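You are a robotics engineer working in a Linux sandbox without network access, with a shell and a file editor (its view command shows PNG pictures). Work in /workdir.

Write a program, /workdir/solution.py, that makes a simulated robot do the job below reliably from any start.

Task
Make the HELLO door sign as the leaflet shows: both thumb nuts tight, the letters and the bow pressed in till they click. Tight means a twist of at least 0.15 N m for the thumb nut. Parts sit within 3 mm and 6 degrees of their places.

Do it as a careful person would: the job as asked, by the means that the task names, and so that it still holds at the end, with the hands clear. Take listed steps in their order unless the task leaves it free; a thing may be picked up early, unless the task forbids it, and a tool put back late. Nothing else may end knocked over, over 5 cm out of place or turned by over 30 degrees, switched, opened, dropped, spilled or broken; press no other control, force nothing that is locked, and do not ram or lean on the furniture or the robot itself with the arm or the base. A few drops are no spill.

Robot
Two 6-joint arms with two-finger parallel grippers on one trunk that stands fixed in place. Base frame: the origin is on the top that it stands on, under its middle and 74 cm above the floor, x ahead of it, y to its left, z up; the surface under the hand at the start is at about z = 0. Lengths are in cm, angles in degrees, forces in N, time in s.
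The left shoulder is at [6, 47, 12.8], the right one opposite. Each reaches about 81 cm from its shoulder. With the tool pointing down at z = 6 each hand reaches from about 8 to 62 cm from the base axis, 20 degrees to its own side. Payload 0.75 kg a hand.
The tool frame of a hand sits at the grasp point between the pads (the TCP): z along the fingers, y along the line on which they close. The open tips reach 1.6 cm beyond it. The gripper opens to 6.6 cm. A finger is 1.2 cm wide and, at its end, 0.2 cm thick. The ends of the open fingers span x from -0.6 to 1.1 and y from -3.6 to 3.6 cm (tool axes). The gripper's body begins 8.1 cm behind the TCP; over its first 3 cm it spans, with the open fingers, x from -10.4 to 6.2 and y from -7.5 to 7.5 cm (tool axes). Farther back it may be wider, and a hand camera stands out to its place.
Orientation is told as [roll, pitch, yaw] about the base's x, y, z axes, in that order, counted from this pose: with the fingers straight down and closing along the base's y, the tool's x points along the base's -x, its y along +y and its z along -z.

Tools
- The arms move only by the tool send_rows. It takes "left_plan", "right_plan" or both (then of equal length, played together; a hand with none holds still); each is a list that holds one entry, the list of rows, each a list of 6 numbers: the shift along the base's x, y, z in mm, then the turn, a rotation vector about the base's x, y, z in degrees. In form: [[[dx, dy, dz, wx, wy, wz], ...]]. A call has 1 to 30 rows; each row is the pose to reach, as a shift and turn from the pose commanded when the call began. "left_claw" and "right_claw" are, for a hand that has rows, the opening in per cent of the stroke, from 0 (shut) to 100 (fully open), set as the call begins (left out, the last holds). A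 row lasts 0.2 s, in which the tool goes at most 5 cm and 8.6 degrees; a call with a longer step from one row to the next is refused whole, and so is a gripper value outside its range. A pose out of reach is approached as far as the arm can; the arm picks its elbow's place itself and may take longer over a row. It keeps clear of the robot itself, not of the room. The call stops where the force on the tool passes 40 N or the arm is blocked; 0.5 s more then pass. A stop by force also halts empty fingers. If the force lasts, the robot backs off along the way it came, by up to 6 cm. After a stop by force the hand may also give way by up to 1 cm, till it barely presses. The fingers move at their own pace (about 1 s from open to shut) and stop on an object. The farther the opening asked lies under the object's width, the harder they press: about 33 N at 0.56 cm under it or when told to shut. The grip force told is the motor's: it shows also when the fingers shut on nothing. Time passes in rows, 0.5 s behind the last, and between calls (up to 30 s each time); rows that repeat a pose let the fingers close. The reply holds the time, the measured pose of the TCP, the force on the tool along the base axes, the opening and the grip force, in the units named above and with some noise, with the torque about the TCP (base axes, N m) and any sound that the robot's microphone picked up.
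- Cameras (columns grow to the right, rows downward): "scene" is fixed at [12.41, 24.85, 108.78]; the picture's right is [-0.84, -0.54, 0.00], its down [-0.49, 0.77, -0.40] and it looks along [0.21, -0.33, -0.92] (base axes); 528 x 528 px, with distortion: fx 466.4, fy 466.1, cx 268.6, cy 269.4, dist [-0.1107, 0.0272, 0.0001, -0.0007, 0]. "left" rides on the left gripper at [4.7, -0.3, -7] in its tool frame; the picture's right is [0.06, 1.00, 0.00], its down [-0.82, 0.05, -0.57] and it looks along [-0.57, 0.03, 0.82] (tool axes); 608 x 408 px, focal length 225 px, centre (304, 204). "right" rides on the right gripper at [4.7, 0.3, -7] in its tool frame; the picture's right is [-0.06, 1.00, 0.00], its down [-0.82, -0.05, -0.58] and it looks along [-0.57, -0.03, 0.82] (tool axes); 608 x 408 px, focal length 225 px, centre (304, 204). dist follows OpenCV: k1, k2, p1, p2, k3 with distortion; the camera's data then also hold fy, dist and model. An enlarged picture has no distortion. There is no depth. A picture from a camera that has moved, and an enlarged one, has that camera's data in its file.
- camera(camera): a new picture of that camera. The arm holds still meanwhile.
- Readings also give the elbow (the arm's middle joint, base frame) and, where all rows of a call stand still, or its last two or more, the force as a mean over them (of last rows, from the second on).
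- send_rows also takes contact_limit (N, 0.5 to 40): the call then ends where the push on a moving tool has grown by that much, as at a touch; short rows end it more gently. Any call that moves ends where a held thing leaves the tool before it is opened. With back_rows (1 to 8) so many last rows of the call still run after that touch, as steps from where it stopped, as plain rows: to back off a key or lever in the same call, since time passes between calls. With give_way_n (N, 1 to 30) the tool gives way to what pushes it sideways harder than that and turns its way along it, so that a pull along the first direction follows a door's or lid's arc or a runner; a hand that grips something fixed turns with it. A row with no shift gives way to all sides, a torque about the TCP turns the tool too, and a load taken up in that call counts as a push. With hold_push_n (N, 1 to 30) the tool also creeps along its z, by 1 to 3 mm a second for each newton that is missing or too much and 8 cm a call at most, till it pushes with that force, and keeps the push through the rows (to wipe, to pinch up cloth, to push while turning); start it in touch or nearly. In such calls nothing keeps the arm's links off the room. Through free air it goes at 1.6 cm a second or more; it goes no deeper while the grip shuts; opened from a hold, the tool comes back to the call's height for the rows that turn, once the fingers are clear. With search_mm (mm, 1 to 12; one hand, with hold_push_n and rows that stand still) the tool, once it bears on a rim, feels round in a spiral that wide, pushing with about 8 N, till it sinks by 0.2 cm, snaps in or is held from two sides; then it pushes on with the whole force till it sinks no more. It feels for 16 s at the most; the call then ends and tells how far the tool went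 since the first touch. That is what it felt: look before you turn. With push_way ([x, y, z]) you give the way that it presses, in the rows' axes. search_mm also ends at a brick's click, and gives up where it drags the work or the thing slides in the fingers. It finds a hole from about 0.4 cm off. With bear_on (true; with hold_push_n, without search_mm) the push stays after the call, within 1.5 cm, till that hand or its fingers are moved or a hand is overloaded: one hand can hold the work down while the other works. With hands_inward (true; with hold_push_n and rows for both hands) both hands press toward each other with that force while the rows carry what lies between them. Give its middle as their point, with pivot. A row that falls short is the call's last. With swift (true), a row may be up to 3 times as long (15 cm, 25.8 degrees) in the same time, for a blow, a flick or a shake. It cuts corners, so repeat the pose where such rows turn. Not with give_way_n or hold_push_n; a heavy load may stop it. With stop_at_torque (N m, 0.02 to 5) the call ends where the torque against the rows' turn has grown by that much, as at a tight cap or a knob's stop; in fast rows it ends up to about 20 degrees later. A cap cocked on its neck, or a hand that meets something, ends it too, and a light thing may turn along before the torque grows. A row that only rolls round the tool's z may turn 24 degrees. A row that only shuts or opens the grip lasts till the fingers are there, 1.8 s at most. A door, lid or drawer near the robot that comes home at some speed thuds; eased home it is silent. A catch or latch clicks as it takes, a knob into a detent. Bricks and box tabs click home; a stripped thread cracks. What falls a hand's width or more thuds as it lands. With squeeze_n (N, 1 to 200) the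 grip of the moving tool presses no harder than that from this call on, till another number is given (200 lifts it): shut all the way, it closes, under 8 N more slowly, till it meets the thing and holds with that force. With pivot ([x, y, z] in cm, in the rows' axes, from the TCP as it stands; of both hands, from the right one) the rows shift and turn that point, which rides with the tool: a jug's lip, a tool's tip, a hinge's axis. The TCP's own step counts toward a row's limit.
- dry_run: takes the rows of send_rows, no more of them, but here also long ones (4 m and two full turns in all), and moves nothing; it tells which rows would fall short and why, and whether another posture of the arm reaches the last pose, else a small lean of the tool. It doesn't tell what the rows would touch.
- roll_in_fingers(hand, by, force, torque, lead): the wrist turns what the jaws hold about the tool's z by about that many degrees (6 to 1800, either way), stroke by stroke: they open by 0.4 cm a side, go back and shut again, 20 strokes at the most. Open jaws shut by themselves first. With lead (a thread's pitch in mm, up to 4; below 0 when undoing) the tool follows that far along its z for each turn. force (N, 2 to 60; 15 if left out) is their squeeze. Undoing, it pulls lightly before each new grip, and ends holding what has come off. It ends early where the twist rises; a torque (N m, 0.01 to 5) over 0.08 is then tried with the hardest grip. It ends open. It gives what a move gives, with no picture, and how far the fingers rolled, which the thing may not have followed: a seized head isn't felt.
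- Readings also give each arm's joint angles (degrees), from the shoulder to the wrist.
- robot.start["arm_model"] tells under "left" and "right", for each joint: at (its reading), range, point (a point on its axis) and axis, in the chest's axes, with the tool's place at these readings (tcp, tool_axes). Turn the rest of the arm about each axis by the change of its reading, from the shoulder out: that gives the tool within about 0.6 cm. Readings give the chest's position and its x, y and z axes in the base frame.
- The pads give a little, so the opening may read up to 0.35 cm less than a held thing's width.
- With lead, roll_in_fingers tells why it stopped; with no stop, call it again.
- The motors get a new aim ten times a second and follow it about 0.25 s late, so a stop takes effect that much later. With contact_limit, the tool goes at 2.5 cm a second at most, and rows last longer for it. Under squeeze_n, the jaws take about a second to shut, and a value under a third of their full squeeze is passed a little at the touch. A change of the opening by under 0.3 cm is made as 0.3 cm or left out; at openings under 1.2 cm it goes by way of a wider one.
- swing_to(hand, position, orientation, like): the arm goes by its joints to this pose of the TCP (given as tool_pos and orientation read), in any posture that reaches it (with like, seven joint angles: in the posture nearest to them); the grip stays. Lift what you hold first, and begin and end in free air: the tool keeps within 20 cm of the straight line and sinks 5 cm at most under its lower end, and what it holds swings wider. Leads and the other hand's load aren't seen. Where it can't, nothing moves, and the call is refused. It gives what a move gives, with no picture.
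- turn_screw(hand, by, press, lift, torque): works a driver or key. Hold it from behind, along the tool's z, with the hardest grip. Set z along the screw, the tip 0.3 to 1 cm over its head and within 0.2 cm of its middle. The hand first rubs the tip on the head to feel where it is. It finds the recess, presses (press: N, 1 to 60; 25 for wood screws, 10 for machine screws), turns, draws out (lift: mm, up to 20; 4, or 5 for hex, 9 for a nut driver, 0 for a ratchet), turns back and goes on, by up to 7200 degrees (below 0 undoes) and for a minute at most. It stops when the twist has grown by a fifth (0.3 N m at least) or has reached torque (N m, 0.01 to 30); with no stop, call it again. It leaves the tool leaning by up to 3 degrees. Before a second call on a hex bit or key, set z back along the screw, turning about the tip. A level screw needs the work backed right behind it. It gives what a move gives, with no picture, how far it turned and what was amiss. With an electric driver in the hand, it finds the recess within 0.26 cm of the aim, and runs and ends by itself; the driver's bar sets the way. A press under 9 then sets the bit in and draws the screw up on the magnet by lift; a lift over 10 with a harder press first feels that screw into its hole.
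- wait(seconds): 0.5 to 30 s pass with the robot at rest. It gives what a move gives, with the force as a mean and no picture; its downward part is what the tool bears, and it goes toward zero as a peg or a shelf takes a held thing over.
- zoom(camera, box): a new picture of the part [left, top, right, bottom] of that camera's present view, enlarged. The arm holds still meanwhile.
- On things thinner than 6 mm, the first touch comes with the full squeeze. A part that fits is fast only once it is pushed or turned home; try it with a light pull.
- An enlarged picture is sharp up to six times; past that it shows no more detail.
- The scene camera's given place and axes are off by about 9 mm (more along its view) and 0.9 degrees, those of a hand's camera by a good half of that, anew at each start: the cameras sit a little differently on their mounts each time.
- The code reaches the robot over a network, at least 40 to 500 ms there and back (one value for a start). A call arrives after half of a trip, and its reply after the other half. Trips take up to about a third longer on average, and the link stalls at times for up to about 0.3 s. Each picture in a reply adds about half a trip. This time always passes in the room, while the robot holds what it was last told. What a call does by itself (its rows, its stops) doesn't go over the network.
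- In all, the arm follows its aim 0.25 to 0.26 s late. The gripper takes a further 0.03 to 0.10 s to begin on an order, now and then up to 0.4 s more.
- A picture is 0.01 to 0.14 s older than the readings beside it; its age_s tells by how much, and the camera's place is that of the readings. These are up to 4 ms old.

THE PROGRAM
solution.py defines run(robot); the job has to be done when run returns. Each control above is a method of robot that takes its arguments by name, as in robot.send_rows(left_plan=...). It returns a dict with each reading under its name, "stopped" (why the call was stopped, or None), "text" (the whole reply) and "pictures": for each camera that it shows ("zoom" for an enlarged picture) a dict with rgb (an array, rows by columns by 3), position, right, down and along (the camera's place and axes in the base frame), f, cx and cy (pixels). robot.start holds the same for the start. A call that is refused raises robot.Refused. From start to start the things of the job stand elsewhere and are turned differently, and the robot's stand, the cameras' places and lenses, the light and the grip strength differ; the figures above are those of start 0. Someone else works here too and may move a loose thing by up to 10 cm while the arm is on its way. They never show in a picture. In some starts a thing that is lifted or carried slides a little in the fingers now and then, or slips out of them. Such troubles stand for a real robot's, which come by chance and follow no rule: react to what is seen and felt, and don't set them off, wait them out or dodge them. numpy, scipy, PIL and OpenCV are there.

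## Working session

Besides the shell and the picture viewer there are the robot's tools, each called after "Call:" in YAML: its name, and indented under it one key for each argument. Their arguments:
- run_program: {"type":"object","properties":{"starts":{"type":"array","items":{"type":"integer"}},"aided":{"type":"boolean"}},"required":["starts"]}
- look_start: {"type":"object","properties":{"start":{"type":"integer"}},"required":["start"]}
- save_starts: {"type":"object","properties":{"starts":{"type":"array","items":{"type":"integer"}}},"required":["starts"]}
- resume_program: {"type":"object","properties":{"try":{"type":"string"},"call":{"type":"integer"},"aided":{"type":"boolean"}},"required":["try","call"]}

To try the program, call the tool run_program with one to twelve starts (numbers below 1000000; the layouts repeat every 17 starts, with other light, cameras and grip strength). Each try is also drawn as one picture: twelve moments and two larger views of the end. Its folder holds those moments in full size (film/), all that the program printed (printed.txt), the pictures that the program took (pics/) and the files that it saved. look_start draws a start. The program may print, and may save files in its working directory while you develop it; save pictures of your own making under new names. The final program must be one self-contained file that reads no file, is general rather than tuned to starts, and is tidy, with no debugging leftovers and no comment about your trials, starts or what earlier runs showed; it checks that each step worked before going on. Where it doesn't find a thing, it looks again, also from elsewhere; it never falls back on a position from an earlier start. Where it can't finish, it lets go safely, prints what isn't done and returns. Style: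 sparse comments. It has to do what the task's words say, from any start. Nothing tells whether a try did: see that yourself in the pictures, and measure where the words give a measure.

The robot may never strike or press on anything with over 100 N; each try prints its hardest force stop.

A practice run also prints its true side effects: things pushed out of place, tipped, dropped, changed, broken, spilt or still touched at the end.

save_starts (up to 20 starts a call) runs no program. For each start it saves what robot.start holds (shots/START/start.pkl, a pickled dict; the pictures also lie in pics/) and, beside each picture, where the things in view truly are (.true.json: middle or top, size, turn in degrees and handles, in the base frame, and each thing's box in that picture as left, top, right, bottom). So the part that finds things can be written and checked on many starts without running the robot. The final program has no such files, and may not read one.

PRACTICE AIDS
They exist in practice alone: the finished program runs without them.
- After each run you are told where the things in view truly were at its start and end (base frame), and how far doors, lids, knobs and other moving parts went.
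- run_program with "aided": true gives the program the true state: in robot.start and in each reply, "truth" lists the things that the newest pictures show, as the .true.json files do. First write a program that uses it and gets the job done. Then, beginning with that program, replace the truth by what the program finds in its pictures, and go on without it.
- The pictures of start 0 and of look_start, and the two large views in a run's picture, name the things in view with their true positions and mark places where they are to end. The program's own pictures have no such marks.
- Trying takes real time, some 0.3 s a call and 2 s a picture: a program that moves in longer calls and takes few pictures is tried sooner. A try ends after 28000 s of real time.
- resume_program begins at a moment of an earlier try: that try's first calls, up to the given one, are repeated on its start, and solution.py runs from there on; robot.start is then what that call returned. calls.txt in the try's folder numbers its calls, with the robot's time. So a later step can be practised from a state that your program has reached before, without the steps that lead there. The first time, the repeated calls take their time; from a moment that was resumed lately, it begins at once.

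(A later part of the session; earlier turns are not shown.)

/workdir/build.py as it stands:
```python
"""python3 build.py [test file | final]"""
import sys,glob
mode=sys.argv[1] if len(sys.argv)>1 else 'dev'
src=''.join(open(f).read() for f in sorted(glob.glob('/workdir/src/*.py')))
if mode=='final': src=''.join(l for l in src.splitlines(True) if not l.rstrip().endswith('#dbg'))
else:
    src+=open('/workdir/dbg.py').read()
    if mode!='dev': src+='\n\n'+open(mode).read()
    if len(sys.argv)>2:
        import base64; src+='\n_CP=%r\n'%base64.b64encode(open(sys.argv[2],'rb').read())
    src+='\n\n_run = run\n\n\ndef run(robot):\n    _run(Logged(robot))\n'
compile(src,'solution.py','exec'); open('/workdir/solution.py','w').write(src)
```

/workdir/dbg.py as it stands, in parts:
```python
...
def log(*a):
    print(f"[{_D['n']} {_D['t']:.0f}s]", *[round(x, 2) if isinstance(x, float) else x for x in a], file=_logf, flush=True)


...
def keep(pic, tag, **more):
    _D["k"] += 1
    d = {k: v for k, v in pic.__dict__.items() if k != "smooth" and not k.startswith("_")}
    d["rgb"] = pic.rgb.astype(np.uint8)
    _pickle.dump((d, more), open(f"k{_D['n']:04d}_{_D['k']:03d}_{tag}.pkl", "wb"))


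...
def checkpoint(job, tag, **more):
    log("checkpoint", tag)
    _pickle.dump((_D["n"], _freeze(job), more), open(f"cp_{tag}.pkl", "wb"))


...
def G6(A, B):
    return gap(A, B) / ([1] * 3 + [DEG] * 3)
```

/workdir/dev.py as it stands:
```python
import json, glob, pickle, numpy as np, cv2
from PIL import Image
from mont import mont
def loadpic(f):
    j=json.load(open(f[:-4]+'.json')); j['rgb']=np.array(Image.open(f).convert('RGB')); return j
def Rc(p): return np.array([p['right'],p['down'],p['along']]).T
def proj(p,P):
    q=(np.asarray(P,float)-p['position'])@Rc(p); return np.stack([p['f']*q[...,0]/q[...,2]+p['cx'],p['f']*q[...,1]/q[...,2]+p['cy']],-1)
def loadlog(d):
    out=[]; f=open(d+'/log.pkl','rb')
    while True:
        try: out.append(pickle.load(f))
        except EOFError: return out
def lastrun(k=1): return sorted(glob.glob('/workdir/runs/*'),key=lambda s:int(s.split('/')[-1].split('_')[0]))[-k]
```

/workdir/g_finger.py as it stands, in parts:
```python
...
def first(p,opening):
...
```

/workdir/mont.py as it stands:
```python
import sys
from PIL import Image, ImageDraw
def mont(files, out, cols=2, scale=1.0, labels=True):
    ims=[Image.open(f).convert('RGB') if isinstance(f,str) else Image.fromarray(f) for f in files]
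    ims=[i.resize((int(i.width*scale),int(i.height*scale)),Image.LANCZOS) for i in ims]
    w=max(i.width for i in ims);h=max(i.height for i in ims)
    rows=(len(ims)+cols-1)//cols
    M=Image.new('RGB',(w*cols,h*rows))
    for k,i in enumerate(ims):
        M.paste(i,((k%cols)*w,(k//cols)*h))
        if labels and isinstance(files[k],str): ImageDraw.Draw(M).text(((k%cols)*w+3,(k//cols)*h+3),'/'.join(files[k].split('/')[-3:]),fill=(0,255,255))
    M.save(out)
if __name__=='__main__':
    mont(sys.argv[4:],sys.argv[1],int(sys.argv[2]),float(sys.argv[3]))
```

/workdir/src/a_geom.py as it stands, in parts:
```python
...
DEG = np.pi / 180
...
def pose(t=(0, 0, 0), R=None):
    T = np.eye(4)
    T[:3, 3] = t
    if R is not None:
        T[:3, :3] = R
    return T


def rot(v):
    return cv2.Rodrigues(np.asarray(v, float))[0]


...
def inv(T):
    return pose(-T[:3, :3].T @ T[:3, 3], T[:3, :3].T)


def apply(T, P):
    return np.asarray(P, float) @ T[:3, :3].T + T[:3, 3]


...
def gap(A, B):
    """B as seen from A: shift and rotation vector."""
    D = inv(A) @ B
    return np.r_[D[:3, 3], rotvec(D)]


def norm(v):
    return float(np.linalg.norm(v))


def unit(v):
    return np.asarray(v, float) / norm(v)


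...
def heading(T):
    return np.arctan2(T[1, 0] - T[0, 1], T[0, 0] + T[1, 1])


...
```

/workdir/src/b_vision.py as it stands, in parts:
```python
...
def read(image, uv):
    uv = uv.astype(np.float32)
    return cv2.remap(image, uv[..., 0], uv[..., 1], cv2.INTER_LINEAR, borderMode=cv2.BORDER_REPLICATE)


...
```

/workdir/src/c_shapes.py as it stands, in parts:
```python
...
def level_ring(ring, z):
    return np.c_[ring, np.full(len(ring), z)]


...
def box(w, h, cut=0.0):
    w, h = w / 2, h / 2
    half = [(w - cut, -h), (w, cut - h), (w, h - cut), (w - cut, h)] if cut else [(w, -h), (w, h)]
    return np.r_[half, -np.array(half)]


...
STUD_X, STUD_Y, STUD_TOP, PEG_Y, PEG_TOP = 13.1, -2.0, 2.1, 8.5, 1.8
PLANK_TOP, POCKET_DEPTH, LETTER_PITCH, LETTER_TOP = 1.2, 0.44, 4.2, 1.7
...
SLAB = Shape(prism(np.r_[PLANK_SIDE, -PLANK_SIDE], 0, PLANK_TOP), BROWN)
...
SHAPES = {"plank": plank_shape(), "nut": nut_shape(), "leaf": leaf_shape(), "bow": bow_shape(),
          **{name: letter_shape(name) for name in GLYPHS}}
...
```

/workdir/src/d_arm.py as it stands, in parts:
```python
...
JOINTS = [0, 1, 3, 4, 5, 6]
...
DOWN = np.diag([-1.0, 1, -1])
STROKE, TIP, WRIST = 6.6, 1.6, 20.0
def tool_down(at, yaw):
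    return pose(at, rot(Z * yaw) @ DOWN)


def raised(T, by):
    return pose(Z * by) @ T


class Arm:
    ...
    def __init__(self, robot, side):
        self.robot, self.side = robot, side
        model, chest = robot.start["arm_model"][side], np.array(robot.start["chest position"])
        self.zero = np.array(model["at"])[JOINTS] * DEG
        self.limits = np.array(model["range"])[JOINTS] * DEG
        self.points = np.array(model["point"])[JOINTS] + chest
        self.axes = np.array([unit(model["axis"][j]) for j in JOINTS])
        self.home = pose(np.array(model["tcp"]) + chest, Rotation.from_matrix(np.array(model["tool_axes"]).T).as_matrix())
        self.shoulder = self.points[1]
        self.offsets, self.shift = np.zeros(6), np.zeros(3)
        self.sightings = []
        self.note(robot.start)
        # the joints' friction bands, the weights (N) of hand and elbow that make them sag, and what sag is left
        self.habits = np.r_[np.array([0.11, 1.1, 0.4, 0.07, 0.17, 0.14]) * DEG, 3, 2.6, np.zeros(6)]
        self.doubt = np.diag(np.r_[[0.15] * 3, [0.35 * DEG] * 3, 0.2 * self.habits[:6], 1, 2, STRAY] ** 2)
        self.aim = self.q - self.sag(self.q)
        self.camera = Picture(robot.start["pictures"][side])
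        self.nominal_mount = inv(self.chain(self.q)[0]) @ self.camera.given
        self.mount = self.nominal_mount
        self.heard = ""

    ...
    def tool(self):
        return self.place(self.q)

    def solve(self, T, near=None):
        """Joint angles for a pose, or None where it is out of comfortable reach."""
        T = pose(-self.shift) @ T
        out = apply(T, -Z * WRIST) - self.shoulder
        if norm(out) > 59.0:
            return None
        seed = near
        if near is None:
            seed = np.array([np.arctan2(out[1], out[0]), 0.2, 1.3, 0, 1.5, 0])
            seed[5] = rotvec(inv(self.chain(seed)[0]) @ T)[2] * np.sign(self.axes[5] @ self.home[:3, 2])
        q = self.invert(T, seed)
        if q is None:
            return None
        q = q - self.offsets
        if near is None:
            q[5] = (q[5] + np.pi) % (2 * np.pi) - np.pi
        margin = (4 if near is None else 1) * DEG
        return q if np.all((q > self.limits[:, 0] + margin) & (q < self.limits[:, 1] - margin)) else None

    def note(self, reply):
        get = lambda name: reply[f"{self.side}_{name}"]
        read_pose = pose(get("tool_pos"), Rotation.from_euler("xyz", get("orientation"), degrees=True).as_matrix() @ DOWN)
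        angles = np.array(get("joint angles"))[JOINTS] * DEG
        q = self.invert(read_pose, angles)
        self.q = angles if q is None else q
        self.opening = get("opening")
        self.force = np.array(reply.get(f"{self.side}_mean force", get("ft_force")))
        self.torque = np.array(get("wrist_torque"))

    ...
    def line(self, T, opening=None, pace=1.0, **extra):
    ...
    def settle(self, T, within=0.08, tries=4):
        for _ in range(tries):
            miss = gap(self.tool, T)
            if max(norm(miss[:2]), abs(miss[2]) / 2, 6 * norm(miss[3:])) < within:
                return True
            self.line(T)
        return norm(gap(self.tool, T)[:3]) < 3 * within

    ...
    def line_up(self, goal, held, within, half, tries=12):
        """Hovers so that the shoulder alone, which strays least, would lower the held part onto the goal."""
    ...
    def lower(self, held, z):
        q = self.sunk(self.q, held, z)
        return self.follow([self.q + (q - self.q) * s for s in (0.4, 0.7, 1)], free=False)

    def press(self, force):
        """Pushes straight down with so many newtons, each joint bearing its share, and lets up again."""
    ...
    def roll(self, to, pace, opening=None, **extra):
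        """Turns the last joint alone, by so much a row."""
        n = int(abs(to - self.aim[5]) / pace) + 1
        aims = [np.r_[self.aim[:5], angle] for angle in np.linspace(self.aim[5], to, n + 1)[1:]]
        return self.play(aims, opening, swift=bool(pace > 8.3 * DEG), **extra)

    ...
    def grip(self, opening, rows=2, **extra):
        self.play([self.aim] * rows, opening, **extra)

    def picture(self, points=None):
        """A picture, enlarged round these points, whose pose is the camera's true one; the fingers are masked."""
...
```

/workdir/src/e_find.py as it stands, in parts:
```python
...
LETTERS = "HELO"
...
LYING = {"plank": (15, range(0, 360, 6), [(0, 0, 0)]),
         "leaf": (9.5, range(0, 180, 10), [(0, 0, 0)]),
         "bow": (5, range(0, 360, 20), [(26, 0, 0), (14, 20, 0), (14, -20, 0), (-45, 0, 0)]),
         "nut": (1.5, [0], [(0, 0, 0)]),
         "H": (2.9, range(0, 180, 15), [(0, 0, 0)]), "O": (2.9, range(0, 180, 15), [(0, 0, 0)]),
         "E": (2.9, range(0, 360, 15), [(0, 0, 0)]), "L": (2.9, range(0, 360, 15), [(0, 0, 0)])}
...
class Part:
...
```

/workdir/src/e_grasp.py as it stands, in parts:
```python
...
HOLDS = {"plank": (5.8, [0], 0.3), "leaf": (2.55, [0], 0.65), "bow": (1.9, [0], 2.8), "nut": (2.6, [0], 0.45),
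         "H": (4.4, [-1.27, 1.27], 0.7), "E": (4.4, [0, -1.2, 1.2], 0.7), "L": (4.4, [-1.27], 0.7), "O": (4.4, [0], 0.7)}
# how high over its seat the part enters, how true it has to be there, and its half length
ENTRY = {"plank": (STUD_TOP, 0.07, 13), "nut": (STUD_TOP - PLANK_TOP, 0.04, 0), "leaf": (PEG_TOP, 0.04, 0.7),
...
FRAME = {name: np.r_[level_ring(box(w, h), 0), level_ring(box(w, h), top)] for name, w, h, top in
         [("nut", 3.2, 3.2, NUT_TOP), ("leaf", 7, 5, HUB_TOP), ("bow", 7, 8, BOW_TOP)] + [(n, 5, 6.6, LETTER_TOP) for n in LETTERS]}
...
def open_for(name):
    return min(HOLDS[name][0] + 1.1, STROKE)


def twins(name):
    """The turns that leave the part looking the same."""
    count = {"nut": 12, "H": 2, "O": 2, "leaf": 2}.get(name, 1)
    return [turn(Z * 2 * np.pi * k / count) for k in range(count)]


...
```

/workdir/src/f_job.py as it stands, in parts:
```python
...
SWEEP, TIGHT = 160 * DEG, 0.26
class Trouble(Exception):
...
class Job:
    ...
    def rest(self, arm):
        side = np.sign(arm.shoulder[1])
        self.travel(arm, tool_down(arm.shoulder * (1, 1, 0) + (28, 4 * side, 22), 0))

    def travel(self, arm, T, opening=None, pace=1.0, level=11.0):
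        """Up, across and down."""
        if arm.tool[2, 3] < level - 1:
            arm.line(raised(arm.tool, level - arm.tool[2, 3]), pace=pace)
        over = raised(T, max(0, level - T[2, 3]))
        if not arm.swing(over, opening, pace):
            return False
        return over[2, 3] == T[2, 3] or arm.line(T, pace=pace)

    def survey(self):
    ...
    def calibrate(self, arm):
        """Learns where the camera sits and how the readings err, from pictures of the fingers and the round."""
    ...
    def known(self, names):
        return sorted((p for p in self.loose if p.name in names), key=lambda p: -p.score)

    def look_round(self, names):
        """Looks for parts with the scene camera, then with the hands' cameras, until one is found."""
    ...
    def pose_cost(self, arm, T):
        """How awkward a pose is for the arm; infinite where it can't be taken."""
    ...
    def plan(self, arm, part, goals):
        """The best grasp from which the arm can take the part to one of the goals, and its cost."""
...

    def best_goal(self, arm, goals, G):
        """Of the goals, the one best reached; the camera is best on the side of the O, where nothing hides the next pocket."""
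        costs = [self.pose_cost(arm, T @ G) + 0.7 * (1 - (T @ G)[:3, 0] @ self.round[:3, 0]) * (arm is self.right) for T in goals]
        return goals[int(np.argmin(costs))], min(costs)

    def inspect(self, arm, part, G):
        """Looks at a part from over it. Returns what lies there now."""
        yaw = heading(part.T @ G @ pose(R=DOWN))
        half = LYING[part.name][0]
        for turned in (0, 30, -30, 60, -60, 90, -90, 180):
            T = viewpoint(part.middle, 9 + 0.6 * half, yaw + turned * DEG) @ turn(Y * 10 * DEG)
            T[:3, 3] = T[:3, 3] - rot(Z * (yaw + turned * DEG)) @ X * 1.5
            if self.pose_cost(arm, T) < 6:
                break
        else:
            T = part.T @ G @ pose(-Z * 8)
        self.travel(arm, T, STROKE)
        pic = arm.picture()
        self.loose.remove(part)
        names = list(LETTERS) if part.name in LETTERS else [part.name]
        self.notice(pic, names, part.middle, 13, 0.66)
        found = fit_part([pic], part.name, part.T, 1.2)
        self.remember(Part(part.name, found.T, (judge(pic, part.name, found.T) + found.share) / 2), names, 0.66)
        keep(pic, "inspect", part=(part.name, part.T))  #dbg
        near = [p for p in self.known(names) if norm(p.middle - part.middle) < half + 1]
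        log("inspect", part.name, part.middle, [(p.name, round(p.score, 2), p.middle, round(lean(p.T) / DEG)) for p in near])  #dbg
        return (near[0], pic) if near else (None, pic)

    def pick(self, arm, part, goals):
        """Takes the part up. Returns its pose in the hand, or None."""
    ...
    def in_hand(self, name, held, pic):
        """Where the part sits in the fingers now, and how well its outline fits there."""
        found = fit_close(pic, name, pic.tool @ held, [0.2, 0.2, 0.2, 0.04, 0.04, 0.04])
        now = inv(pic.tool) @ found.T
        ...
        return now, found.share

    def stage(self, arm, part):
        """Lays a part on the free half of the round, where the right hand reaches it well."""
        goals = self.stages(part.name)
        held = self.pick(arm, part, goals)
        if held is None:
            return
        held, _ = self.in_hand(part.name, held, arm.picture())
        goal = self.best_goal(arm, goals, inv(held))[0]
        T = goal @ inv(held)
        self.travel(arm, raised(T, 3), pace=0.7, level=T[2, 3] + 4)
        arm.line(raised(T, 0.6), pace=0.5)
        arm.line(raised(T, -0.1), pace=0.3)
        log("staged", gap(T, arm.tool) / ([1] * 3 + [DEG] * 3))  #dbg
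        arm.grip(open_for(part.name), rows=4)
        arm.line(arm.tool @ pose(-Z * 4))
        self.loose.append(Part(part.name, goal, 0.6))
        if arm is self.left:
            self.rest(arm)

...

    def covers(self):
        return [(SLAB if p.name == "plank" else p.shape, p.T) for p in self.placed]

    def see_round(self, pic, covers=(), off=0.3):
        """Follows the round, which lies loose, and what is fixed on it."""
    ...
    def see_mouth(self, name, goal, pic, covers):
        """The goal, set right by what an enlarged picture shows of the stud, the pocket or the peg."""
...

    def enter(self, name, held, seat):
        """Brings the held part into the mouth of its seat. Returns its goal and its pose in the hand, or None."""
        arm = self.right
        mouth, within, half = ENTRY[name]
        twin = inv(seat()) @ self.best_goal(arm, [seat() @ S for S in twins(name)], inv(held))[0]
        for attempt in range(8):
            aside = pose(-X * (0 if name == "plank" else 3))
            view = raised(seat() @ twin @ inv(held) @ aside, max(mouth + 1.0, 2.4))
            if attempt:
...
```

```bash
cd /workdir && cp -r src src_v1 && python3 - <<'E'
import re
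s=open('src/f_job.py').read()
a=s.index('    def stage(self, arm, part):'); b=s.index('    def covers(self):')
s=s[:a]+'''    def stage(self, arm, name, held):
        """Lays a held part on the free half of the round, where both hands reach it."""
        held, _ = self.in_hand(name, held, arm.picture())
        goal = self.best_goal(arm, self.stages(name), inv(held))[0]
        T = goal @ inv(held)
        self.travel(arm, raised(T, 4), pace=0.7, level=T[2, 3] + 4)
        arm.line(raised(T, 0.6), pace=0.5)
        arm.line(raised(T, -0.1), pace=0.3)
        log("staged", gap(T, arm.tool) / ([1] * 3 + [DEG] * 3))  #dbg
        self.let_go(arm, name)
        self.loose.append(Part(name, goal, 0.99))

    def stages(self, name):
        between = apply(inv(self.round), (self.left.shoulder + self.right.shoulder) / 2 + X * 23)[0]
        room = max(11 - LYING[name][0], 2.5)
        spot = self.round @ pose((np.clip(between, -room, room), -6.6 if name == "plank" else -8.4, 0))
        return [spot @ S for S in twins(name)]

    def fitter(self, seat):
        """The arm that works at this seat: the right one, unless the left is much nearer."""
        return self.left if norm(seat[:3, 3] - self.left.shoulder) + 3 < norm(seat[:3, 3] - self.right.shoulder) else self.right

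    def fetch(self, arm, name, seat):
        """Gets such a part into the hand, by way of the other hand if need be. Returns its pose in the hand."""
        for _ in range(8):
            if not self.known([name]):
                self.look_round([name])
            part = self.known([name])[0]
            goals = [seat() @ S for S in twins(name)]
            if self.plan(arm, part, goals)[1] < 9:
                held = self.pick(arm, part, goals)
                if held is not None:
                    return held
                continue
            cost, giver = min(((self.plan(a, part, self.stages(name))[1], a) for a in (self.left, self.right)), key=lambda c: c[0])
            if cost == np.inf:
                raise Trouble(f"the {name} is out of reach")
            held = self.pick(giver, part, self.stages(name))
            if held is not None:
                self.stage(giver, name, held)
        raise Trouble(f"the {name} could not be picked up")

'''+s[b:]
a=s.index('    def enter(self, name, held, seat):')
s=s[:a]+'''    def enter(self, arm, name, held, seat):
        """Brings the held part into the mouth of its seat. Returns its goal and its pose in the hand, or None."""
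        mouth, within, half, aside, clear = ENTRY[name]
        twin = inv(seat()) @ self.best_goal(arm, [seat() @ S for S in twins(name)], inv(held))[0]
        for attempt in range(8):
            T = seat() @ twin @ inv(held)
            view = raised(pose(-T[:3, 0] * aside[0] - self.round[:3, 1] * aside[1]) @ T, clear)
            if attempt:
                arm.line(raised(arm.tool, view[2, 3] - arm.tool[2, 3]), pace=0.4, free=False)
            if not self.travel(arm, view, pace=0.7, level=view[2, 3] + (0 if attempt else 1.5)):
                raise Trouble(f"the place of the {name} is out of reach")
            pic = arm.picture()
            if abs(arm.opening - HOLDS[name][0] + 0.1) > 0.4:
                return None
            self.see_round(pic, [(SLAB if name == "plank" else SHAPES[name], pic.tool @ held)])
            goal = seat() @ twin
            if name != "plank":
                pic = arm.picture(np.r_[apply(arm.tool @ held, FRAME[name]), apply(goal, MOUTH[name])])
            held, share = self.in_hand(name, held, pic)
            keep(pic, "enter", held=held, goal=goal, name=name)  #dbg
            if name != "plank":
                goal = self.see_mouth(name, goal, pic, [(SHAPES[name], pic.tool @ held)])
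                arm.line(raised(goal @ inv(held), clear - 0.3))
            astray = within * np.sqrt(max(attempt - 1, 0)) * rot(Z * 2.4 * attempt) @ X
            miss = arm.line_up(raised(goal @ pose(astray), mouth), held, within, half)
            for by in (0.5, 0.9):
                arm.lower(held, goal[2, 3] + mouth - by)
                depth = goal[2, 3] + mouth - (arm.tool @ held)[2, 3]
                log("PECK", name, attempt, miss / ([1] * 3 + [DEG] * 3), "depth", round(depth, 2), G6(goal, arm.tool @ held), arm.force)  #dbg
                if depth > 0.22:
                    return goal, held
        return None

    def let_go(self, arm, name):
        arm.grip(open_for(name), rows=4)
        arm.line(arm.tool @ pose(-Z * 4), pace=0.6, free=False)

    def plank_seat(self):
        return self.round @ pose(Y * STUD_Y)

    def put_plank(self):
        arm = self.fitter(self.round)
        held = self.fetch(arm, "plank", self.plank_seat)
        goal, held = self.enter(arm, "plank", held, self.plank_seat)
        arm.line(raised(goal @ inv(held), -0.2), pace=0.2, free=False)
        log("down", G6(goal, arm.tool @ held))  #dbg
        self.let_go(arm, "plank")
        self.placed.append(Part("plank", goal))

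    def put_nut(self, side):
        seat = lambda: self.round @ pose((side * STUD_X, STUD_Y, PLANK_TOP))
        arm = self.fitter(seat())
        held = self.fetch(arm, "nut", seat)
        goal, held = self.enter(arm, "nut", held, seat)
        checkpoint(self, f"nut{side}", held=held, goal=goal)  #dbg
        twist = self.screw(arm, goal, held)
        self.let_go(arm, "nut")
        self.placed.append(Part("nut", goal))

    def screw(self, arm, goal, held):
        """Runs a started nut down with the wrist, stroke by stroke. Returns the twist reached."""
        arm.lower(held, goal[2, 3] + 0.2)
        for stroke in range(12):
            while arm.aim[5] < SWEEP - 5 * DEG and (arm.twist() > 0.1 or not arm.roll(SWEEP, 8 * DEG, stop_at_torque=0.12)):
                twist = arm.twist()
                log("twist", round(twist, 2), round(arm.q[5] / DEG), arm.opening)  #dbg
                if twist > TIGHT:
                    arm.roll(arm.q[5] - 0.5 * DEG, 8 * DEG)
                    return twist
                arm.roll(min(arm.aim[5] + 8 * DEG, SWEEP), 4 * DEG)
            arm.grip(4.0, rows=1)
            arm.roll(-SWEEP, 24 * DEG)
            arm.settle(tool_down(goal[:3, 3] + Z * (0.75 + TIP), heading(arm.tool @ pose(R=DOWN))), 0.14, 3)
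            arm.grip(0, rows=4, squeeze_n=18)
            log("stroke", stroke, apply(inv(goal), arm.tool[:3, 3]), arm.opening)  #dbg
            if abs(arm.opening - 2.5) > 0.3:
                break
        return 0.0

    def letter_seat(self, slot):
        return self.placed[0].T @ pose(((slot - 2) * LETTER_PITCH, 0, PLANK_TOP - POCKET_DEPTH))

    def put_letter(self, slot):
        name, seat = "HELLO"[slot], lambda: self.letter_seat(slot)
        arm = self.fitter(seat())
        held = self.fetch(arm, name, seat)
        checkpoint(self, f"held{slot}", held=held)  #dbg
        goal, held = self.enter(arm, name, held, seat)
        checkpoint(self, f"letter{slot}", held=held, goal=goal)  #dbg
        for force in (6, 12, 18, 24, 30):
            arm.heard = ""
            arm.press(force)
            log("after", G6(goal, arm.tool @ held), (arm.tool @ pose(Z * TIP))[2, 3] - goal[2, 3] - POCKET_DEPTH)  #dbg
            if "click" in arm.heard:
                break
        self.let_go(arm, name)
        self.placed.append(Part(name, goal))
        keep(arm.picture(apply(goal, FRAME[name])), "set", goal=goal, name=name)  #dbg
'''
s=s.replace('''        """Up, across and down."""
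''','''        """Up, across and down; the other arm makes room first."""
        other = self.left if arm is self.right else self.right
        if not resting and norm((other.tool - T)[:2, 3]) < 42:
            self.rest(other)
''').replace("def travel(self, arm, T, opening=None, pace=1.0, level=11.0):","def travel(self, arm, T, opening=None, pace=1.0, level=11.0, resting=False):").replace("(28, 4 * side, 22), 0))","(28, 4 * side, 22), 0), resting=True)")
open('src/f_job.py','w').write(s)
s=open('src/e_grasp.py').read()
a=s.index('# how high over'); b=s.index('FRAME =')
s=s[:a]+'''# how high over its seat the part enters, how true it has to be there, its half length,
# and how far aside (from the camera, down the sign) and how high it is held to see the seat
ENTRY = {"plank": (STUD_TOP, 0.07, 13, (0, 0), 3.1), "nut": (STUD_TOP - PLANK_TOP, 0.04, 0, (3, 0), 2.4),
         "leaf": (PEG_TOP, 0.04, 0.7, (1, 4.2), 3.2), "bow": (1.5, 0.03, 0, (1.5, 4), 3.4),
         **{name: (POCKET_DEPTH, 0.035, 2, (3.5, 0), 3.4) for name in LETTERS}}
'''+s[b:]
s=s.replace("BODY =","MOUTH = {name: level_ring(box(3.2, 3.2) if name not in LETTERS else box(5, 6.6), ENTRY[name][0] * 0.6) for name in FRAME}\nBODY =")
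open('src/e_grasp.py','w').write(s)
E
cat > x9.py <<'E'
def run(robot):
    j=Job(robot); j.survey()
    j.calibrate(j.right); j.calibrate(j.left)
    j.put_plank(); j.rest(j.right)
    checkpoint(j,'planked')
    j.put_nut(1); j.put_nut(-1)
    checkpoint(j,'nutted')
    j.put_letter(0)
    checkpoint(j,'lettered')
E
python3 build.py x9.py
```

```text
(no output)
```

Call:
run_program:
  starts: [0]

```text
start 0: the program crashed; ended at 646 s after 275 calls; force stops 0; side effects: ds h is still touched; picture: runs/018_start0/film.png
truly, at the start (base frame, cm): sign plank middle [50.5, 20.5, 1.5], turned -90.0 degrees; leaf spray middle [37.3, 24.5, 1.7], turned -52.0 degrees; thumb nut middle [40.2, -47.6, 2.0], turned 76.0 degrees; thumb nut middle [20.9, -35.0, 2.0], turned 80.0 degrees; h-shaped letter middle [55.4, -34.4, 1.8], turned 94.0 degrees; e-shaped letter middle [46.3, -49.0, 1.8], turned -136.0 degrees; l-shaped letter middle [59.0, -41.6, 0.9], turned -36.0 degrees; l-shaped letter middle [28.0, -45.6, 1.8], turned 47.0 degrees; o-shaped letter middle [50.2, -42.2, 1.8], turned 53.0 degrees; yellow bow middle [18.3, 12.4, 1.7], turned -173.0 degrees; door round middle [38.4, -9.0, 2.5], turned -90.0 degrees; sign board middle [38.0, -9.0, 1.4], turned -90.0 degrees
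truly, at the end (base frame, cm): sign plank middle [35.5, -9.0, 2.7], turned -90.0 degrees; leaf spray middle [37.3, 24.5, 1.7], turned -52.0 degrees; thumb nut middle [35.6, -22.2, 4.4], turned 160.0 degrees; thumb nut middle [35.4, 4.0, 5.0], turned 40.0 degrees; h-shaped letter middle [55.7, -34.3, 8.5], turned 93.0 degrees; e-shaped letter middle [46.3, -49.0, 1.8], turned -136.0 degrees; l-shaped letter middle [59.0, -41.6, 0.9], turned -36.0 degrees; l-shaped letter middle [28.0, -45.6, 1.8], turned 47.0 degrees; o-shaped letter middle [50.2, -42.2, 1.8], turned 53.0 degrees; yellow bow middle [18.3, 12.4, 1.7], turned -173.0 degrees; door sign leaflet middle [67.9, -8.0, 13.3], turned -92.0 degrees; door round middle [38.4, -9.1, 2.5], turned -90.0 degrees; sign board middle [38.0, -9.0, 1.4], turned -90.0 degrees
Traceback (most recent call last):
  File "solution.py", line 1570, in run
    _run(Logged(robot))
    ~~~~^^^^^^^^^^^^^^^
  File "solution.py", line 1562, in run
    j.put_letter(0)
    ~~~~~~~~~~~~^^^
  File "solution.py", line 1437, in put_letter
    goal, held = self.enter(arm, name, held, seat)
                 ~~~~~~~~~~^^^^^^^^^^^^^^^^^^^^^^^
  File "solution.py", line 1360, in enter
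    raise Trouble(f"the place of the {name} is out of reach")
<run_path>.Trouble: the place of the H is out of reach
```

```bash
cd /workdir && grep -n "" runs/018_start0/log.txt | sed -n '22,110p' | cut -c1-190
```

```text
22:[48 97s] gripped 5.74 [ 0.05 -0.12 -0.08  0.12  0.13 -0.15]
23:[53 104s] round 0.95 192 [-0.02  0.09 -0.03 -0.03  0.03 -0.08] [0.03 0.02 0.01 0.08 0.1  0.18]
24:[53 104s] in hand plank 0.89 481 [ 0.08  0.09 -0.03  0.06  0.13 -0.07] [0.28 0.06 0.05]
25:[57 111s] PECK plank 0 [ 0.   -0.02 -0.   -0.08 -0.11  0.14] depth 0.77 [ 0.05 -0.07  1.33 -0.32 -0.55 -0.12] [2.  0.8 0. ]
26:[58 113s] down [-0.03 -0.09 -0.12 -0.14 -0.23 -0.01]
27:[62 123s] checkpoint planked
28:[63 123s] known [('leaf', 0.89, array([37.11, 24.43,  2.9 ])), ('bow', 0.82, array([18.28, 12.04,  2.44])), ('nut', 0.96, array([ 41.23, -47.51,   1.78])), ('nut', 0.94, array([ 21.81, -3
29:[65 127s] inspect nut [ 41.23 -47.51   1.78] [('nut', 0.92, array([ 40.48, -47.63,   2.55]), 3)]
30:[67 130s] pre-grasp nut 0.0 0.96 [ 0.    0.03 -0.27  2.1  -2.35  1.8 ] 0.7 2.28
31:[70 135s] at grasp [-0.07 -0.05 -0.13  0.05 -0.32 -0.06]
32:[71 137s] gripped 2.43 [-0.06 -0.06 -0.13 -0.05 -0.32 -0.16]
33:[76 148s] round 0.99 260 [ 0.03 -0.18  0.06 -0.    0.11  0.19] [0.01 0.01 0.02 0.09 0.09 0.06]
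34:[77 148s] in hand nut 0.93 181 [ 0.04 -0.04 -0.15  0.01 -1.32 -0.42] [0.33 0.25 0.32]
35:[77 148s] mouth 0.8 30 [0.   0.05 0.   0.   0.   0.  ] [0.01 0.01 0.02 0.11 0.11 0.11]
36:[83 158s] PECK nut 0 [-0.04  0.03  0.    0.05  0.2   0.13] depth 0.12 [ 0.01 -0.    0.78  0.15 -0.04 -0.12] [-3.6 -4.5  0.6]
37:[84 160s] PECK nut 0 [-0.04  0.03  0.    0.05  0.2   0.13] depth 0.14 [ 0.01 -0.02  0.76  0.26 -0.04 -0.02] [-2.6  0.   9.2]
38:[87 164s] round 0.99 258 [ 0.15 -0.   -0.01 -0.02  0.1   0.09] [0.01 0.01 0.02 0.09 0.09 0.06]
39:[88 164s] in hand nut 0.93 178 [-0.12 -0.01 -0.12 -0.29 -0.03 -1.2 ] [0.34 0.24 0.32]
40:[88 164s] mouth 0.83 28 [0.01 0.05 0.   0.   0.01 0.  ] [0.01 0.01 0.02 0.11 0.11 0.11]
41:[92 171s] PECK nut 1 [ 0.02 -0.04 -0.   -0.09  0.07  0.12] depth 0.22 [-0.01  0.03  0.68  0.29  0.03 -0.11] [-5.4 -3.4 -1.5]
42:[92 171s] checkpoint nut1
43:[100 192s] stroke 0 [0.17 0.06 2.3 ] 2.37
44:[106 212s] stroke 1 [0.06 0.02 2.31] 2.38
45:[112 231s] stroke 2 [-0.05 -0.06  2.34] 2.44
46:[118 249s] stroke 3 [ 0.03 -0.    2.39] 2.49
47:[124 268s] stroke 4 [0.07 0.06 2.38] 2.5
48:[130 285s] stroke 5 [0.08 0.01 2.37] 2.52
49:[136 304s] stroke 6 [0.02 0.01 2.41] 2.53
50:[137 308s]   <send_rows> stopped in row 9 (right hand): the torque grew by the amount asked; the commanded pose is now the measured one
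51:[137 308s] stopped right stopped in row 9 (right hand): the torque grew by the amount asked; the commanded pose is now the measured one []
52:[137 308s] twist -0.28 -107 2.48
53:[138 309s] twist 0.27 -101 2.44
54:[143 319s] inspect nut [ 21.81 -35.11   1.79] [('nut', 0.92, array([ 21.38, -34.82,   2.36]), 2)]
55:[145 321s] pre-grasp nut 0.0 0.93 [-0.11 -0.03 -0.09  0.54 -2.51 -9.36] 1.0 2.27
56:[147 325s] at grasp [ 0.01 -0.09  0.11  0.53  0.29 -0.05]
57:[148 328s] gripped 2.52 [-0.   -0.1   0.1   0.53  0.29 -0.15]
58:[150 330s] in hand nut 0.82 102 [ 0.06 -0.11 -0.2  -0.11 -0.53 -2.13] [0.87 0.75 0.94]
59:[154 341s] staged [-0.12 -0.09 -0.    0.22 -0.08 -0.21]
60:[161 359s] inspect nut [29.41  0.03  3.21] [('nut', 0.92, array([29.18,  0.15,  3.22]), 3)]
61:[163 362s] pre-grasp nut 0.0 0.96 [-0.12 -0.25  0.19 -1.77  1.43  2.41] 0.9 3.4
62:[167 368s] at grasp [-0.1   0.07  0.05 -0.15  0.06 -0.04]
63:[168 371s] gripped 2.44 [-0.09  0.04  0.06 -0.05  0.16 -0.03]
64:[174 385s] round 0.98 138 [ 0.05  0.18  0.   -0.03  0.03  0.06] [0.02 0.01 0.03 0.15 0.15 0.09]
65:[175 385s] in hand nut 0.94 167 [-0.07  0.05 -0.14  1.26 -0.44 -0.61] [0.34 0.4  0.39]
66:[175 385s] mouth 0.86 31 [ 0.02  0.02  0.   -0.    0.    0.  ] [0.01 0.01 0.02 0.11 0.11 0.11]
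67:[182 398s] PECK nut 0 [ 0.04 -0.03 -0.   -0.08  0.21 -0.06] depth 0.24 [-0.11 -0.02  0.66 -0.07  0.06  0.13] [-4.7  3.6 -6.2]
68:[182 398s] checkpoint nut-1
69:[189 413s] stroke 0 [-0.01 -0.02  2.58] 2.48
70:[196 432s] stroke 1 [0.   0.02 2.57] 2.5
71:[202 449s] stroke 2 [-0.01  0.04  2.64] 2.53
72:[209 468s] stroke 3 [0.06 0.08 2.42] 2.53
73:[215 485s] stroke 4 [-0.09 -0.04  2.39] 2.53
74:[221 502s] stroke 5 [0.01 0.04 2.53] 2.53
75:[227 519s] stroke 6 [-0.06  0.02  2.57] 2.5
76:[234 538s] stroke 7 [0.01 0.05 2.49] 2.42
77:[240 555s] stroke 8 [-0.03  0.01  2.51] 2.38
78:[246 573s] stroke 9 [ 0.01 -0.02  2.62] 2.44
79:[253 592s] stroke 10 [0.01 0.01 2.21] 2.37
80:[259 609s] stroke 11 [0.04 0.02 2.4 ] 2.4
81:[261 612s] checkpoint nutted
82:[263 617s] inspect H [ 56.36 -34.29   1.41] [('H', 0.91, array([ 55.83, -34.42,   1.66]), 5)]
83:[266 625s] pre-grasp H 1.1 0.92 [-0.12  0.12  0.03  4.59  3.04 -0.07] 1.1 1.68
84:[269 630s] at grasp [ 0.    0.08  0.05 -0.    0.    0.03]
85:[270 632s] gripped 4.28 [ 0.03  0.14 -0.06 -0.1   0.01  0.04]
86:[271 634s] checkpoint held0
```

```bash
cd /workdir && cat > an7.py <<'E'
import sys
from dev import *
L=loadlog(sys.argv[1]); h=sys.argv[2]; a,b=int(sys.argv[3]),int(sys.argv[4])
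for n,(name,kw,r) in enumerate(L):
    if a<=n<=b and h+'_tool_pos' in r:
        rows=kw.get(h+'_plan',[[]])[0]
        print(n,round(r['time']),len(rows),np.round(rows[-1],1)[[0,1,2,5]] if rows else '',kw.get(h+'_claw',''),'pos',r[h+'_tool_pos'],'ori',r[h+'_orientation'],'F',r[h+'_ft_force'],'tz',r[h+'_wrist_torque'][2],'op',r[h+'_opening'],r[h+'_finger_force'],'j6',r[h+'_joint angles'][6])
E
python3 an7.py runs/018_start0 left 180 203 | cut -c1-200; python3 an7.py runs/018_start0 right 91 107 | cut -c1-200
```

```text
180 394 4 [ 0.1  0.   0.1 -0. ]  pos [35.72, 4.63, 6.95] ori [-2.7, 3.0, -29.4] F [-4.9, 7.9, -3.0] tz 0.03 op 2.44 33.0 j6 23.5
181 396 4 [ 0.1 -0.   0.4 -0. ]  pos [35.82, 4.65, 7.03] ori [-2.7, 3.0, -29.4] F [-0.6, 0.7, -2.0] tz 0.01 op 2.44 32.8 j6 23.4
182 398 6 [-0.3  1.  -9.5 -0.1]  pos [35.74, 4.76, 6.27] ori [-2.3, 3.8, -29.3] F [-4.7, 3.6, -6.2] tz 0.04 op 2.44 33.3 j6 23.4
183 400 6 [-0.4  0.6 -2.   0.1]  pos [35.73, 4.74, 6.26] ori [-2.4, 3.8, -29.3] F [4.6, -7.7, 3.2] tz -0.04 op 2.44 33.5 j6 23.4
184 404 18 [-1.000e-01 -0.000e+00  0.000e+00  1.362e+02]  pos [35.69, 4.78, 6.3] ori [4.3, -1.2, 106.7] F [-1.9, 2.8, 2.7] tz -0.03 op 2.44 33.1 j6 159.4
185 405 1 [0. 0. 0. 0.] 60.60606060606061 pos [35.7, 4.77, 6.31] ori [4.3, -1.2, 107.1] F [-3.2, 5.6, -1.8] tz -0.05 op 4.04 0.0 j6 159.9
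186 407 7 [ 1.000e-01 -0.000e+00 -0.000e+00 -1.596e+02]  pos [35.77, 4.75, 6.31] ori [-3.6, 2.4, -52.4] F [-0.7, 1.7, 0.7] tz 0.06 op 4.04 0.0 j6 0.4
187 409 7 [-1.000e-01 -0.000e+00  0.000e+00 -1.596e+02]  pos [35.76, 4.69, 6.33] ori [2.6, -3.5, 147.6] F [0.2, -0.8, 0.3] tz -0.02 op 4.04 0.1 j6 -159.6
188 411 4 [-1.  -0.4 -0.3  0.5]  pos [35.61, 4.7, 6.03] ori [2.4, -1.7, 147.5] F [6.7, -8.5, 0.8] tz 0.0 op 4.04 0.0 j6 -159.3
189 413 4 [0. 0. 0. 0.] 0.0 pos [35.58, 4.78, 6.03] ori [2.3, -1.9, 147.5] F [2.1, -2.5, 0.1] tz 0.0 op 2.48 16.0 j6 -159.3
190 418 20 [ 1.000e-01  0.000e+00 -0.000e+00  1.593e+02]  pos [35.65, 4.74, 6.18] ori [-2.8, 0.8, -53.3] F [1.1, 0.9, -0.9] tz -0.02 op 2.48 16.1 j6 -0.1
191 423 20 [-1.000e-01  0.000e+00  0.000e+00  1.593e+02]  pos [35.68, 4.78, 6.13] ori [3.0, 0.2, 106.4] F [1.8, -1.8, 0.6] tz -0.03 op 2.48 16.3 j6 159.5
192 424 1 [0. 0. 0. 0.] 60.60606060606061 pos [35.69, 4.74, 6.14] ori [2.9, 0.3, 106.6] F [4.0, -5.0, 1.1] tz -0.01 op 3.98 0.1 j6 159.6
193 426 7 [ 1.000e-01 -0.000e+00 -0.000e+00 -1.598e+02]  pos [35.61, 4.77, 6.15] ori [-2.7, 0.9, -52.9] F [-1.5, 2.1, -2.2] tz 0.02 op 3.98 0.0 j6 0.3
194 428 7 [-1.000e-01 -0.000e+00  0.000e+00 -1.598e+02]  pos [35.65, 4.67, 6.15] ori [2.5, -1.6, 147.2] F [-3.0, 3.1, -0.7] tz -0.01 op 3.98 0.1 j6 -159.6
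195 430 4 [-0.2  0.4 -1.2  0.4]  pos [35.62, 4.71, 6.0] ori [2.4, -1.9, 146.9] F [-3.3, 3.9, -1.8] tz -0.01 op 3.98 0.0 j6 -159.9
196 432 4 [0. 0. 0. 0.] 0.0 pos [35.62, 4.76, 6.02] ori [2.3, -2.0, 146.9] F [3.9, -6.3, 3.5] tz -0.02 op 2.5 15.7 j6 -159.9
197 437 20 [ 1.000e-01  0.000e+00 -0.000e+00  1.596e+02]  pos [35.67, 4.73, 6.05] ori [-2.9, 0.8, -53.5] F [-1.7, 2.3, 1.2] tz -0.03 op 2.5 15.7 j6 -0.4
198 442 20 [-1.000e-01  0.000e+00  0.000e+00  1.596e+02]  pos [35.64, 4.84, 6.03] ori [3.1, 0.0, 106.5] F [2.1, -2.8, 0.2] tz -0.06 op 2.5 16.2 j6 159.5
199 443 1 [0. 0. 0. 0.] 60.60606060606061 pos [35.69, 4.76, 6.04] ori [3.1, 0.2, 106.6] F [3.5, -4.7, 1.3] tz -0.01 op 4.0 0.1 j6 159.6
200 445 7 [ 1.000e-01 -0.000e+00 -0.000e+00 -1.598e+02]  pos [35.65, 4.77, 6.08] ori [-3.0, 1.0, -52.6] F [-2.0, 2.9, -1.2] tz -0.01 op 4.0 0.1 j6 0.4
201 447 7 [-1.000e-01 -0.000e+00  0.000e+00 -1.598e+02]  pos [35.65, 4.77, 6.08] ori [2.4, -2.0, 147.3] F [2.5, -2.2, 0.9] tz 0.02 op 4.0 0.0 j6 -159.6
202 449 4 [0. 0. 0. 0.] 0.0 pos [35.64, 4.77, 6.09] ori [2.4, -1.9, 146.9] F [1.2, 0.5, 0.2] tz 0.01 op 2.53 15.6 j6 -159.9
203 454 21 [ 1.000e-01  0.000e+00 -0.000e+00  1.637e+02]  pos [35.64, 4.75, 6.08] ori [-2.9, 1.0, -49.8] F [-2.9, 3.1, -0.5] tz -0.01 op 2.53 15.3 j6 3.3
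91 170 4 [ 0.2  0.   0.1 -0.2]  pos [35.48, -21.63, 7.25] ori [-1.1, -0.5, 94.7] F [-0.5, -1.3, -1.9] tz 0.02 op 2.43 32.8 j6 -53.8
92 171 6 [ -1.5  -1.2 -10.8   0. ]  pos [35.43, -21.67, 6.44] ori [-0.2, 0.1, 94.7] F [-5.4, -3.4, -1.5] tz -0.02 op 2.43 32.9 j6 -53.8
93 173 6 [ 0.2  0.2 -2.   0. ]  pos [35.44, -21.66, 6.44] ori [-0.1, 0.2, 94.8] F [-4.9, -4.1, 0.5] tz 0.0 op 2.43 33.2 j6 -53.8
94 181 20 [-1.000e-01 -1.000e-01 -0.000e+00 -1.584e+02]  pos [35.59, -21.85, 6.38] ori [0.1, -0.5, -63.5] F [-1.1, -3.7, 4.8] tz 0.07 op 2.43 33.0 j6 104.3
95 183 7 [ -0.    0.1   0.  -55.4]  pos [35.5, -21.77, 6.38] ori [0.3, -0.2, -119.0] F [-1.5, -3.9, 0.7] tz 0.05 op 2.43 33.1 j6 159.9
96 184 1 [0. 0. 0. 0.] 60.60606060606061 pos [35.44, -21.67, 6.37] ori [0.4, -0.2, -119.1] F [-0.3, -1.5, 0.9] tz -0.02 op 4.04 0.0 j6 160.2
97 186 7 [ 1.0e-01 -0.0e+00  0.0e+00  1.6e+02]  pos [35.51, -21.65, 6.37] ori [-0.2, -0.2, 40.3] F [-2.2, -1.7, -0.6] tz 0.02 op 4.04 0.0 j6 0.6
98 188 7 [-1.0e-01  1.0e-01 -0.0e+00  1.6e+02]  pos [35.45, -21.62, 6.37] ori [0.2, 0.1, -159.8] F [-1.5, -1.9, 1.0] tz 0.01 op 4.04 0.1 j6 -159.2
99 190 4 [ 1.  -2.  -2.9 -0.7]  pos [35.46, -21.87, 5.65] ori [-0.8, 1.0, -159.9] F [2.9, 1.8, -0.4] tz -0.01 op 4.04 0.0 j6 -160.1
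100 192 4 [0. 0. 0. 0.] 0.0 pos [35.39, -21.75, 5.62] ori [-0.8, 1.1, -159.7] F [2.6, 4.1, -0.1] tz -0.01 op 2.37 16.6 j6 -160.1
101 199 21 [ 1.000e-01 -1.000e-01  0.000e+00 -1.638e+02]  pos [35.47, -21.92, 5.61] ori [0.2, -1.3, 36.9] F [-0.2, 0.5, 0.0] tz 0.07 op 2.37 16.7 j6 3.4
102 204 20 [-1.00e-01  0.00e+00 -0.00e+00 -1.56e+02]  pos [35.47, -21.97, 5.57] ori [0.2, 1.2, -119.2] F [-1.2, -0.7, -0.7] tz 0.06 op 2.35 16.5 j6 159.3
103 205 1 [0. 0. 0. 0.] 60.60606060606061 pos [35.52, -22.0, 5.58] ori [0.2, 1.2, -119.9] F [-0.6, 0.0, -2.1] tz -0.04 op 3.96 0.0 j6 159.9
104 207 7 [ 1.000e-01 -0.000e+00  0.000e+00  1.598e+02]  pos [35.52, -21.95, 5.6] ori [0.3, -1.4, 39.3] F [-0.8, -1.1, -2.1] tz -0.01 op 3.96 0.0 j6 0.6
105 209 7 [-1.000e-01  1.000e-01 -0.000e+00  1.598e+02]  pos [35.47, -21.91, 5.62] ori [-0.7, 1.0, -160.7] F [-1.4, -0.8, -0.7] tz 0.0 op 3.96 0.0 j6 -159.2
106 212 4 [0. 0. 0. 0.] 0.0 pos [35.44, -21.86, 5.63] ori [-0.7, 1.1, -159.9] F [0.1, -0.6, 0.7] tz -0.04 op 2.38 15.6 j6 -160.0
107 219 21 [ 1.000e-01 -1.000e-01  0.000e+00 -1.637e+02]  pos [35.4, -21.9, 5.62] ori [0.2, -1.2, 36.4] F [-1.5, -3.0, -0.2] tz 0.03 op 2.38 15.9 j6 3.9
```

```bash
cd /workdir && python3 - <<'E'
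s=open('src/d_arm.py').read()
s=s.replace('''        self.zero = np.array(model["at"])[JOINTS] * DEG
        self.limits = np.array(model["range"])[JOINTS] * DEG
        self.points = np.array(model["point"])[JOINTS] + chest
        self.axes = np.array([unit(model["axis"][j]) for j in JOINTS])
''','''        # the last joint is counted clockwise, as a nut is tightened
        self.senses = np.r_[np.ones(5), np.sign(np.dot(model["axis"][-1], model["tool_axes"][2]))]
        self.zero = np.array(model["at"])[JOINTS] * DEG * self.senses
        self.limits = np.sort(np.array(model["range"])[JOINTS] * DEG * self.senses[:, None])
        self.points = np.array(model["point"])[JOINTS] + chest
        self.axes = np.array([unit(model["axis"][j]) for j in JOINTS]) * self.senses[:, None]
''')
s=s.replace(" * np.sign(self.axes[5] @ self.home[:3, 2])","")
s=s.replace('''angles = np.array(get("joint angles"))[JOINTS] * DEG''','''angles = np.array(get("joint angles"))[JOINTS] * DEG * self.senses''')
open('src/d_arm.py','w').write(s)
s=open('src/f_job.py').read()
a=s.index('    def best_goal('); b=s.index('    def inspect(')
s=s[:a]+'''    def best_goal(self, arm, goals, G):
        """Of the goals, the one best reached, and its cost. Each is a pose and the name of what is fitted there."""
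        costs = [max(self.pose_cost(arm, T @ G), self.pose_cost(arm, self.beside(name, T @ G)) if name else 0) for T, name in goals]
        return goals[int(np.argmin(costs))][0], min(costs)

    def beside(self, name, T):
        """Where the hand waits to see both the part and its seat, which it reaches at pose T."""
        (back, down), clear = ENTRY[name][3:]
        return pose(Z * clear - T[:3, 0] * back - self.round[:3, 1] * down) @ T

'''+s[b:]
s=s.replace("return [spot @ S for S in twins(name)]","return [(spot @ S, None) for S in twins(name)]")
s=s.replace("goals = [seat() @ S for S in twins(name)]","goals = [(seat() @ S, name) for S in twins(name)]")
s=s.replace("self.best_goal(arm, [seat() @ S for S in twins(name)], inv(held))[0]","self.best_goal(arm, [(seat() @ S, name) for S in twins(name)], inv(held))[0]")
s=s.replace('''            T = seat() @ twin @ inv(held)
            view = raised(pose(-T[:3, 0] * aside[0] - self.round[:3, 1] * aside[1]) @ T, clear)
''','''            view = self.beside(name, seat() @ twin @ inv(held))
''').replace("mouth, within, half, aside, clear =","mouth, within, half, _, clear =")
s=s.replace('''        arm.lower(held, goal[2, 3] + 0.2)
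        for stroke in range(12):
''','''        for stroke in range(12):
            arm.lower(np.eye(4), arm.tool[2, 3] - 0.4)
''')
s+='''
    def put_leaf(self):
        name, seat = "leaf", lambda: self.round @ pose(Y * PEG_Y)
        arm = self.fitter(seat())
        held = self.fetch(arm, name, seat)
        checkpoint(self, "heldleaf", held=held)  #dbg
        goal, held = self.enter(arm, name, held, seat)
        arm.line(raised(goal @ inv(held), -0.2), pace=0.2, free=False)
        log("down", G6(goal, arm.tool @ held))  #dbg
        self.let_go(arm, name)
        self.placed.append(Part(name, goal))

    def put_bow(self):
        name, seat = "bow", lambda: self.round @ pose((0, PEG_Y, 0.3))
        arm = self.fitter(seat())
        held = self.fetch(arm, name, seat)
        checkpoint(self, "heldbow", held=held)  #dbg
        goal, held = self.enter(arm, name, held, seat)
        checkpoint(self, "bow", held=held, goal=goal)  #dbg
        for force in (6, 12, 18, 24, 30):
            arm.heard = ""
            arm.press(force)
            log("after", G6(goal, arm.tool @ held))  #dbg
            if "click" in arm.heard:
                break
        self.let_go(arm, name)
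        self.placed.append(Part(name, goal))
'''
open('src/f_job.py','w').write(s)
E
cat > x9.py <<'E'
def run(robot):
    j=Job(robot); j.survey()
    j.calibrate(j.right); j.calibrate(j.left)
    j.put_plank(); j.rest(j.right)
    checkpoint(j,'planked')
    try:
        j.put_nut(1); j.put_nut(-1)
        checkpoint(j,'nutted')
        for k in range(5): j.put_letter(k)
        checkpoint(j,'lettered')
        j.put_leaf()
        checkpoint(j,'leafed')
        j.put_bow()
    except Exception as e:
        import traceback; log(traceback.format_exc())
E
python3 build.py x9.py
```

```text
(no output)
```

Call:
run_program:
  starts: [0]

```text
start 0: the program ran to its end; ended at 488 s after 241 calls; force stops 1, the hardest at 40 N; side effects: ds nut is still touched; picture: runs/019_start0/film.png
truly, at the start (base frame, cm): sign plank middle [50.5, 20.5, 1.5], turned -90.0 degrees; leaf spray middle [37.3, 24.5, 1.7], turned -52.0 degrees; thumb nut middle [40.2, -47.6, 2.0], turned 76.0 degrees; thumb nut middle [20.9, -35.0, 2.0], turned 80.0 degrees; h-shaped letter middle [55.4, -34.4, 1.8], turned 94.0 degrees; e-shaped letter middle [46.3, -49.0, 1.8], turned -136.0 degrees; l-shaped letter middle [59.0, -41.6, 0.9], turned -36.0 degrees; l-shaped letter middle [28.0, -45.6, 1.8], turned 47.0 degrees; o-shaped letter middle [50.2, -42.2, 1.8], turned 53.0 degrees; yellow bow middle [18.3, 12.4, 1.7], turned -173.0 degrees; door round middle [38.4, -9.0, 2.5], turned -90.0 degrees; sign board middle [38.0, -9.0, 1.4], turned -90.0 degrees
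truly, at the end (base frame, cm): sign plank middle [35.6, -8.5, 2.7], turned -90.0 degrees; leaf spray middle [37.3, 24.6, 1.7], turned -52.0 degrees; thumb nut middle [35.5, -21.7, 4.4], turned -34.0 degrees; thumb nut middle [35.6, 4.5, 5.0], turned 132.0 degrees; h-shaped letter middle [55.4, -34.3, 1.8], turned 94.0 degrees; e-shaped letter middle [46.3, -48.9, 1.8], turned -136.0 degrees; l-shaped letter middle [59.0, -41.6, 0.9], turned -36.0 degrees; l-shaped letter middle [28.0, -45.5, 1.8], turned 47.0 degrees; o-shaped letter middle [50.2, -42.1, 1.8], turned 53.0 degrees; yellow bow middle [18.3, 12.4, 1.7], turned -173.0 degrees; door round middle [38.5, -8.6, 2.5], turned -90.0 degrees; sign board middle [38.0, -8.9, 1.4], turned -90.0 degrees; door sign leaflet middle [67.9, -8.0, 13.3], turned -92.0 degrees
```

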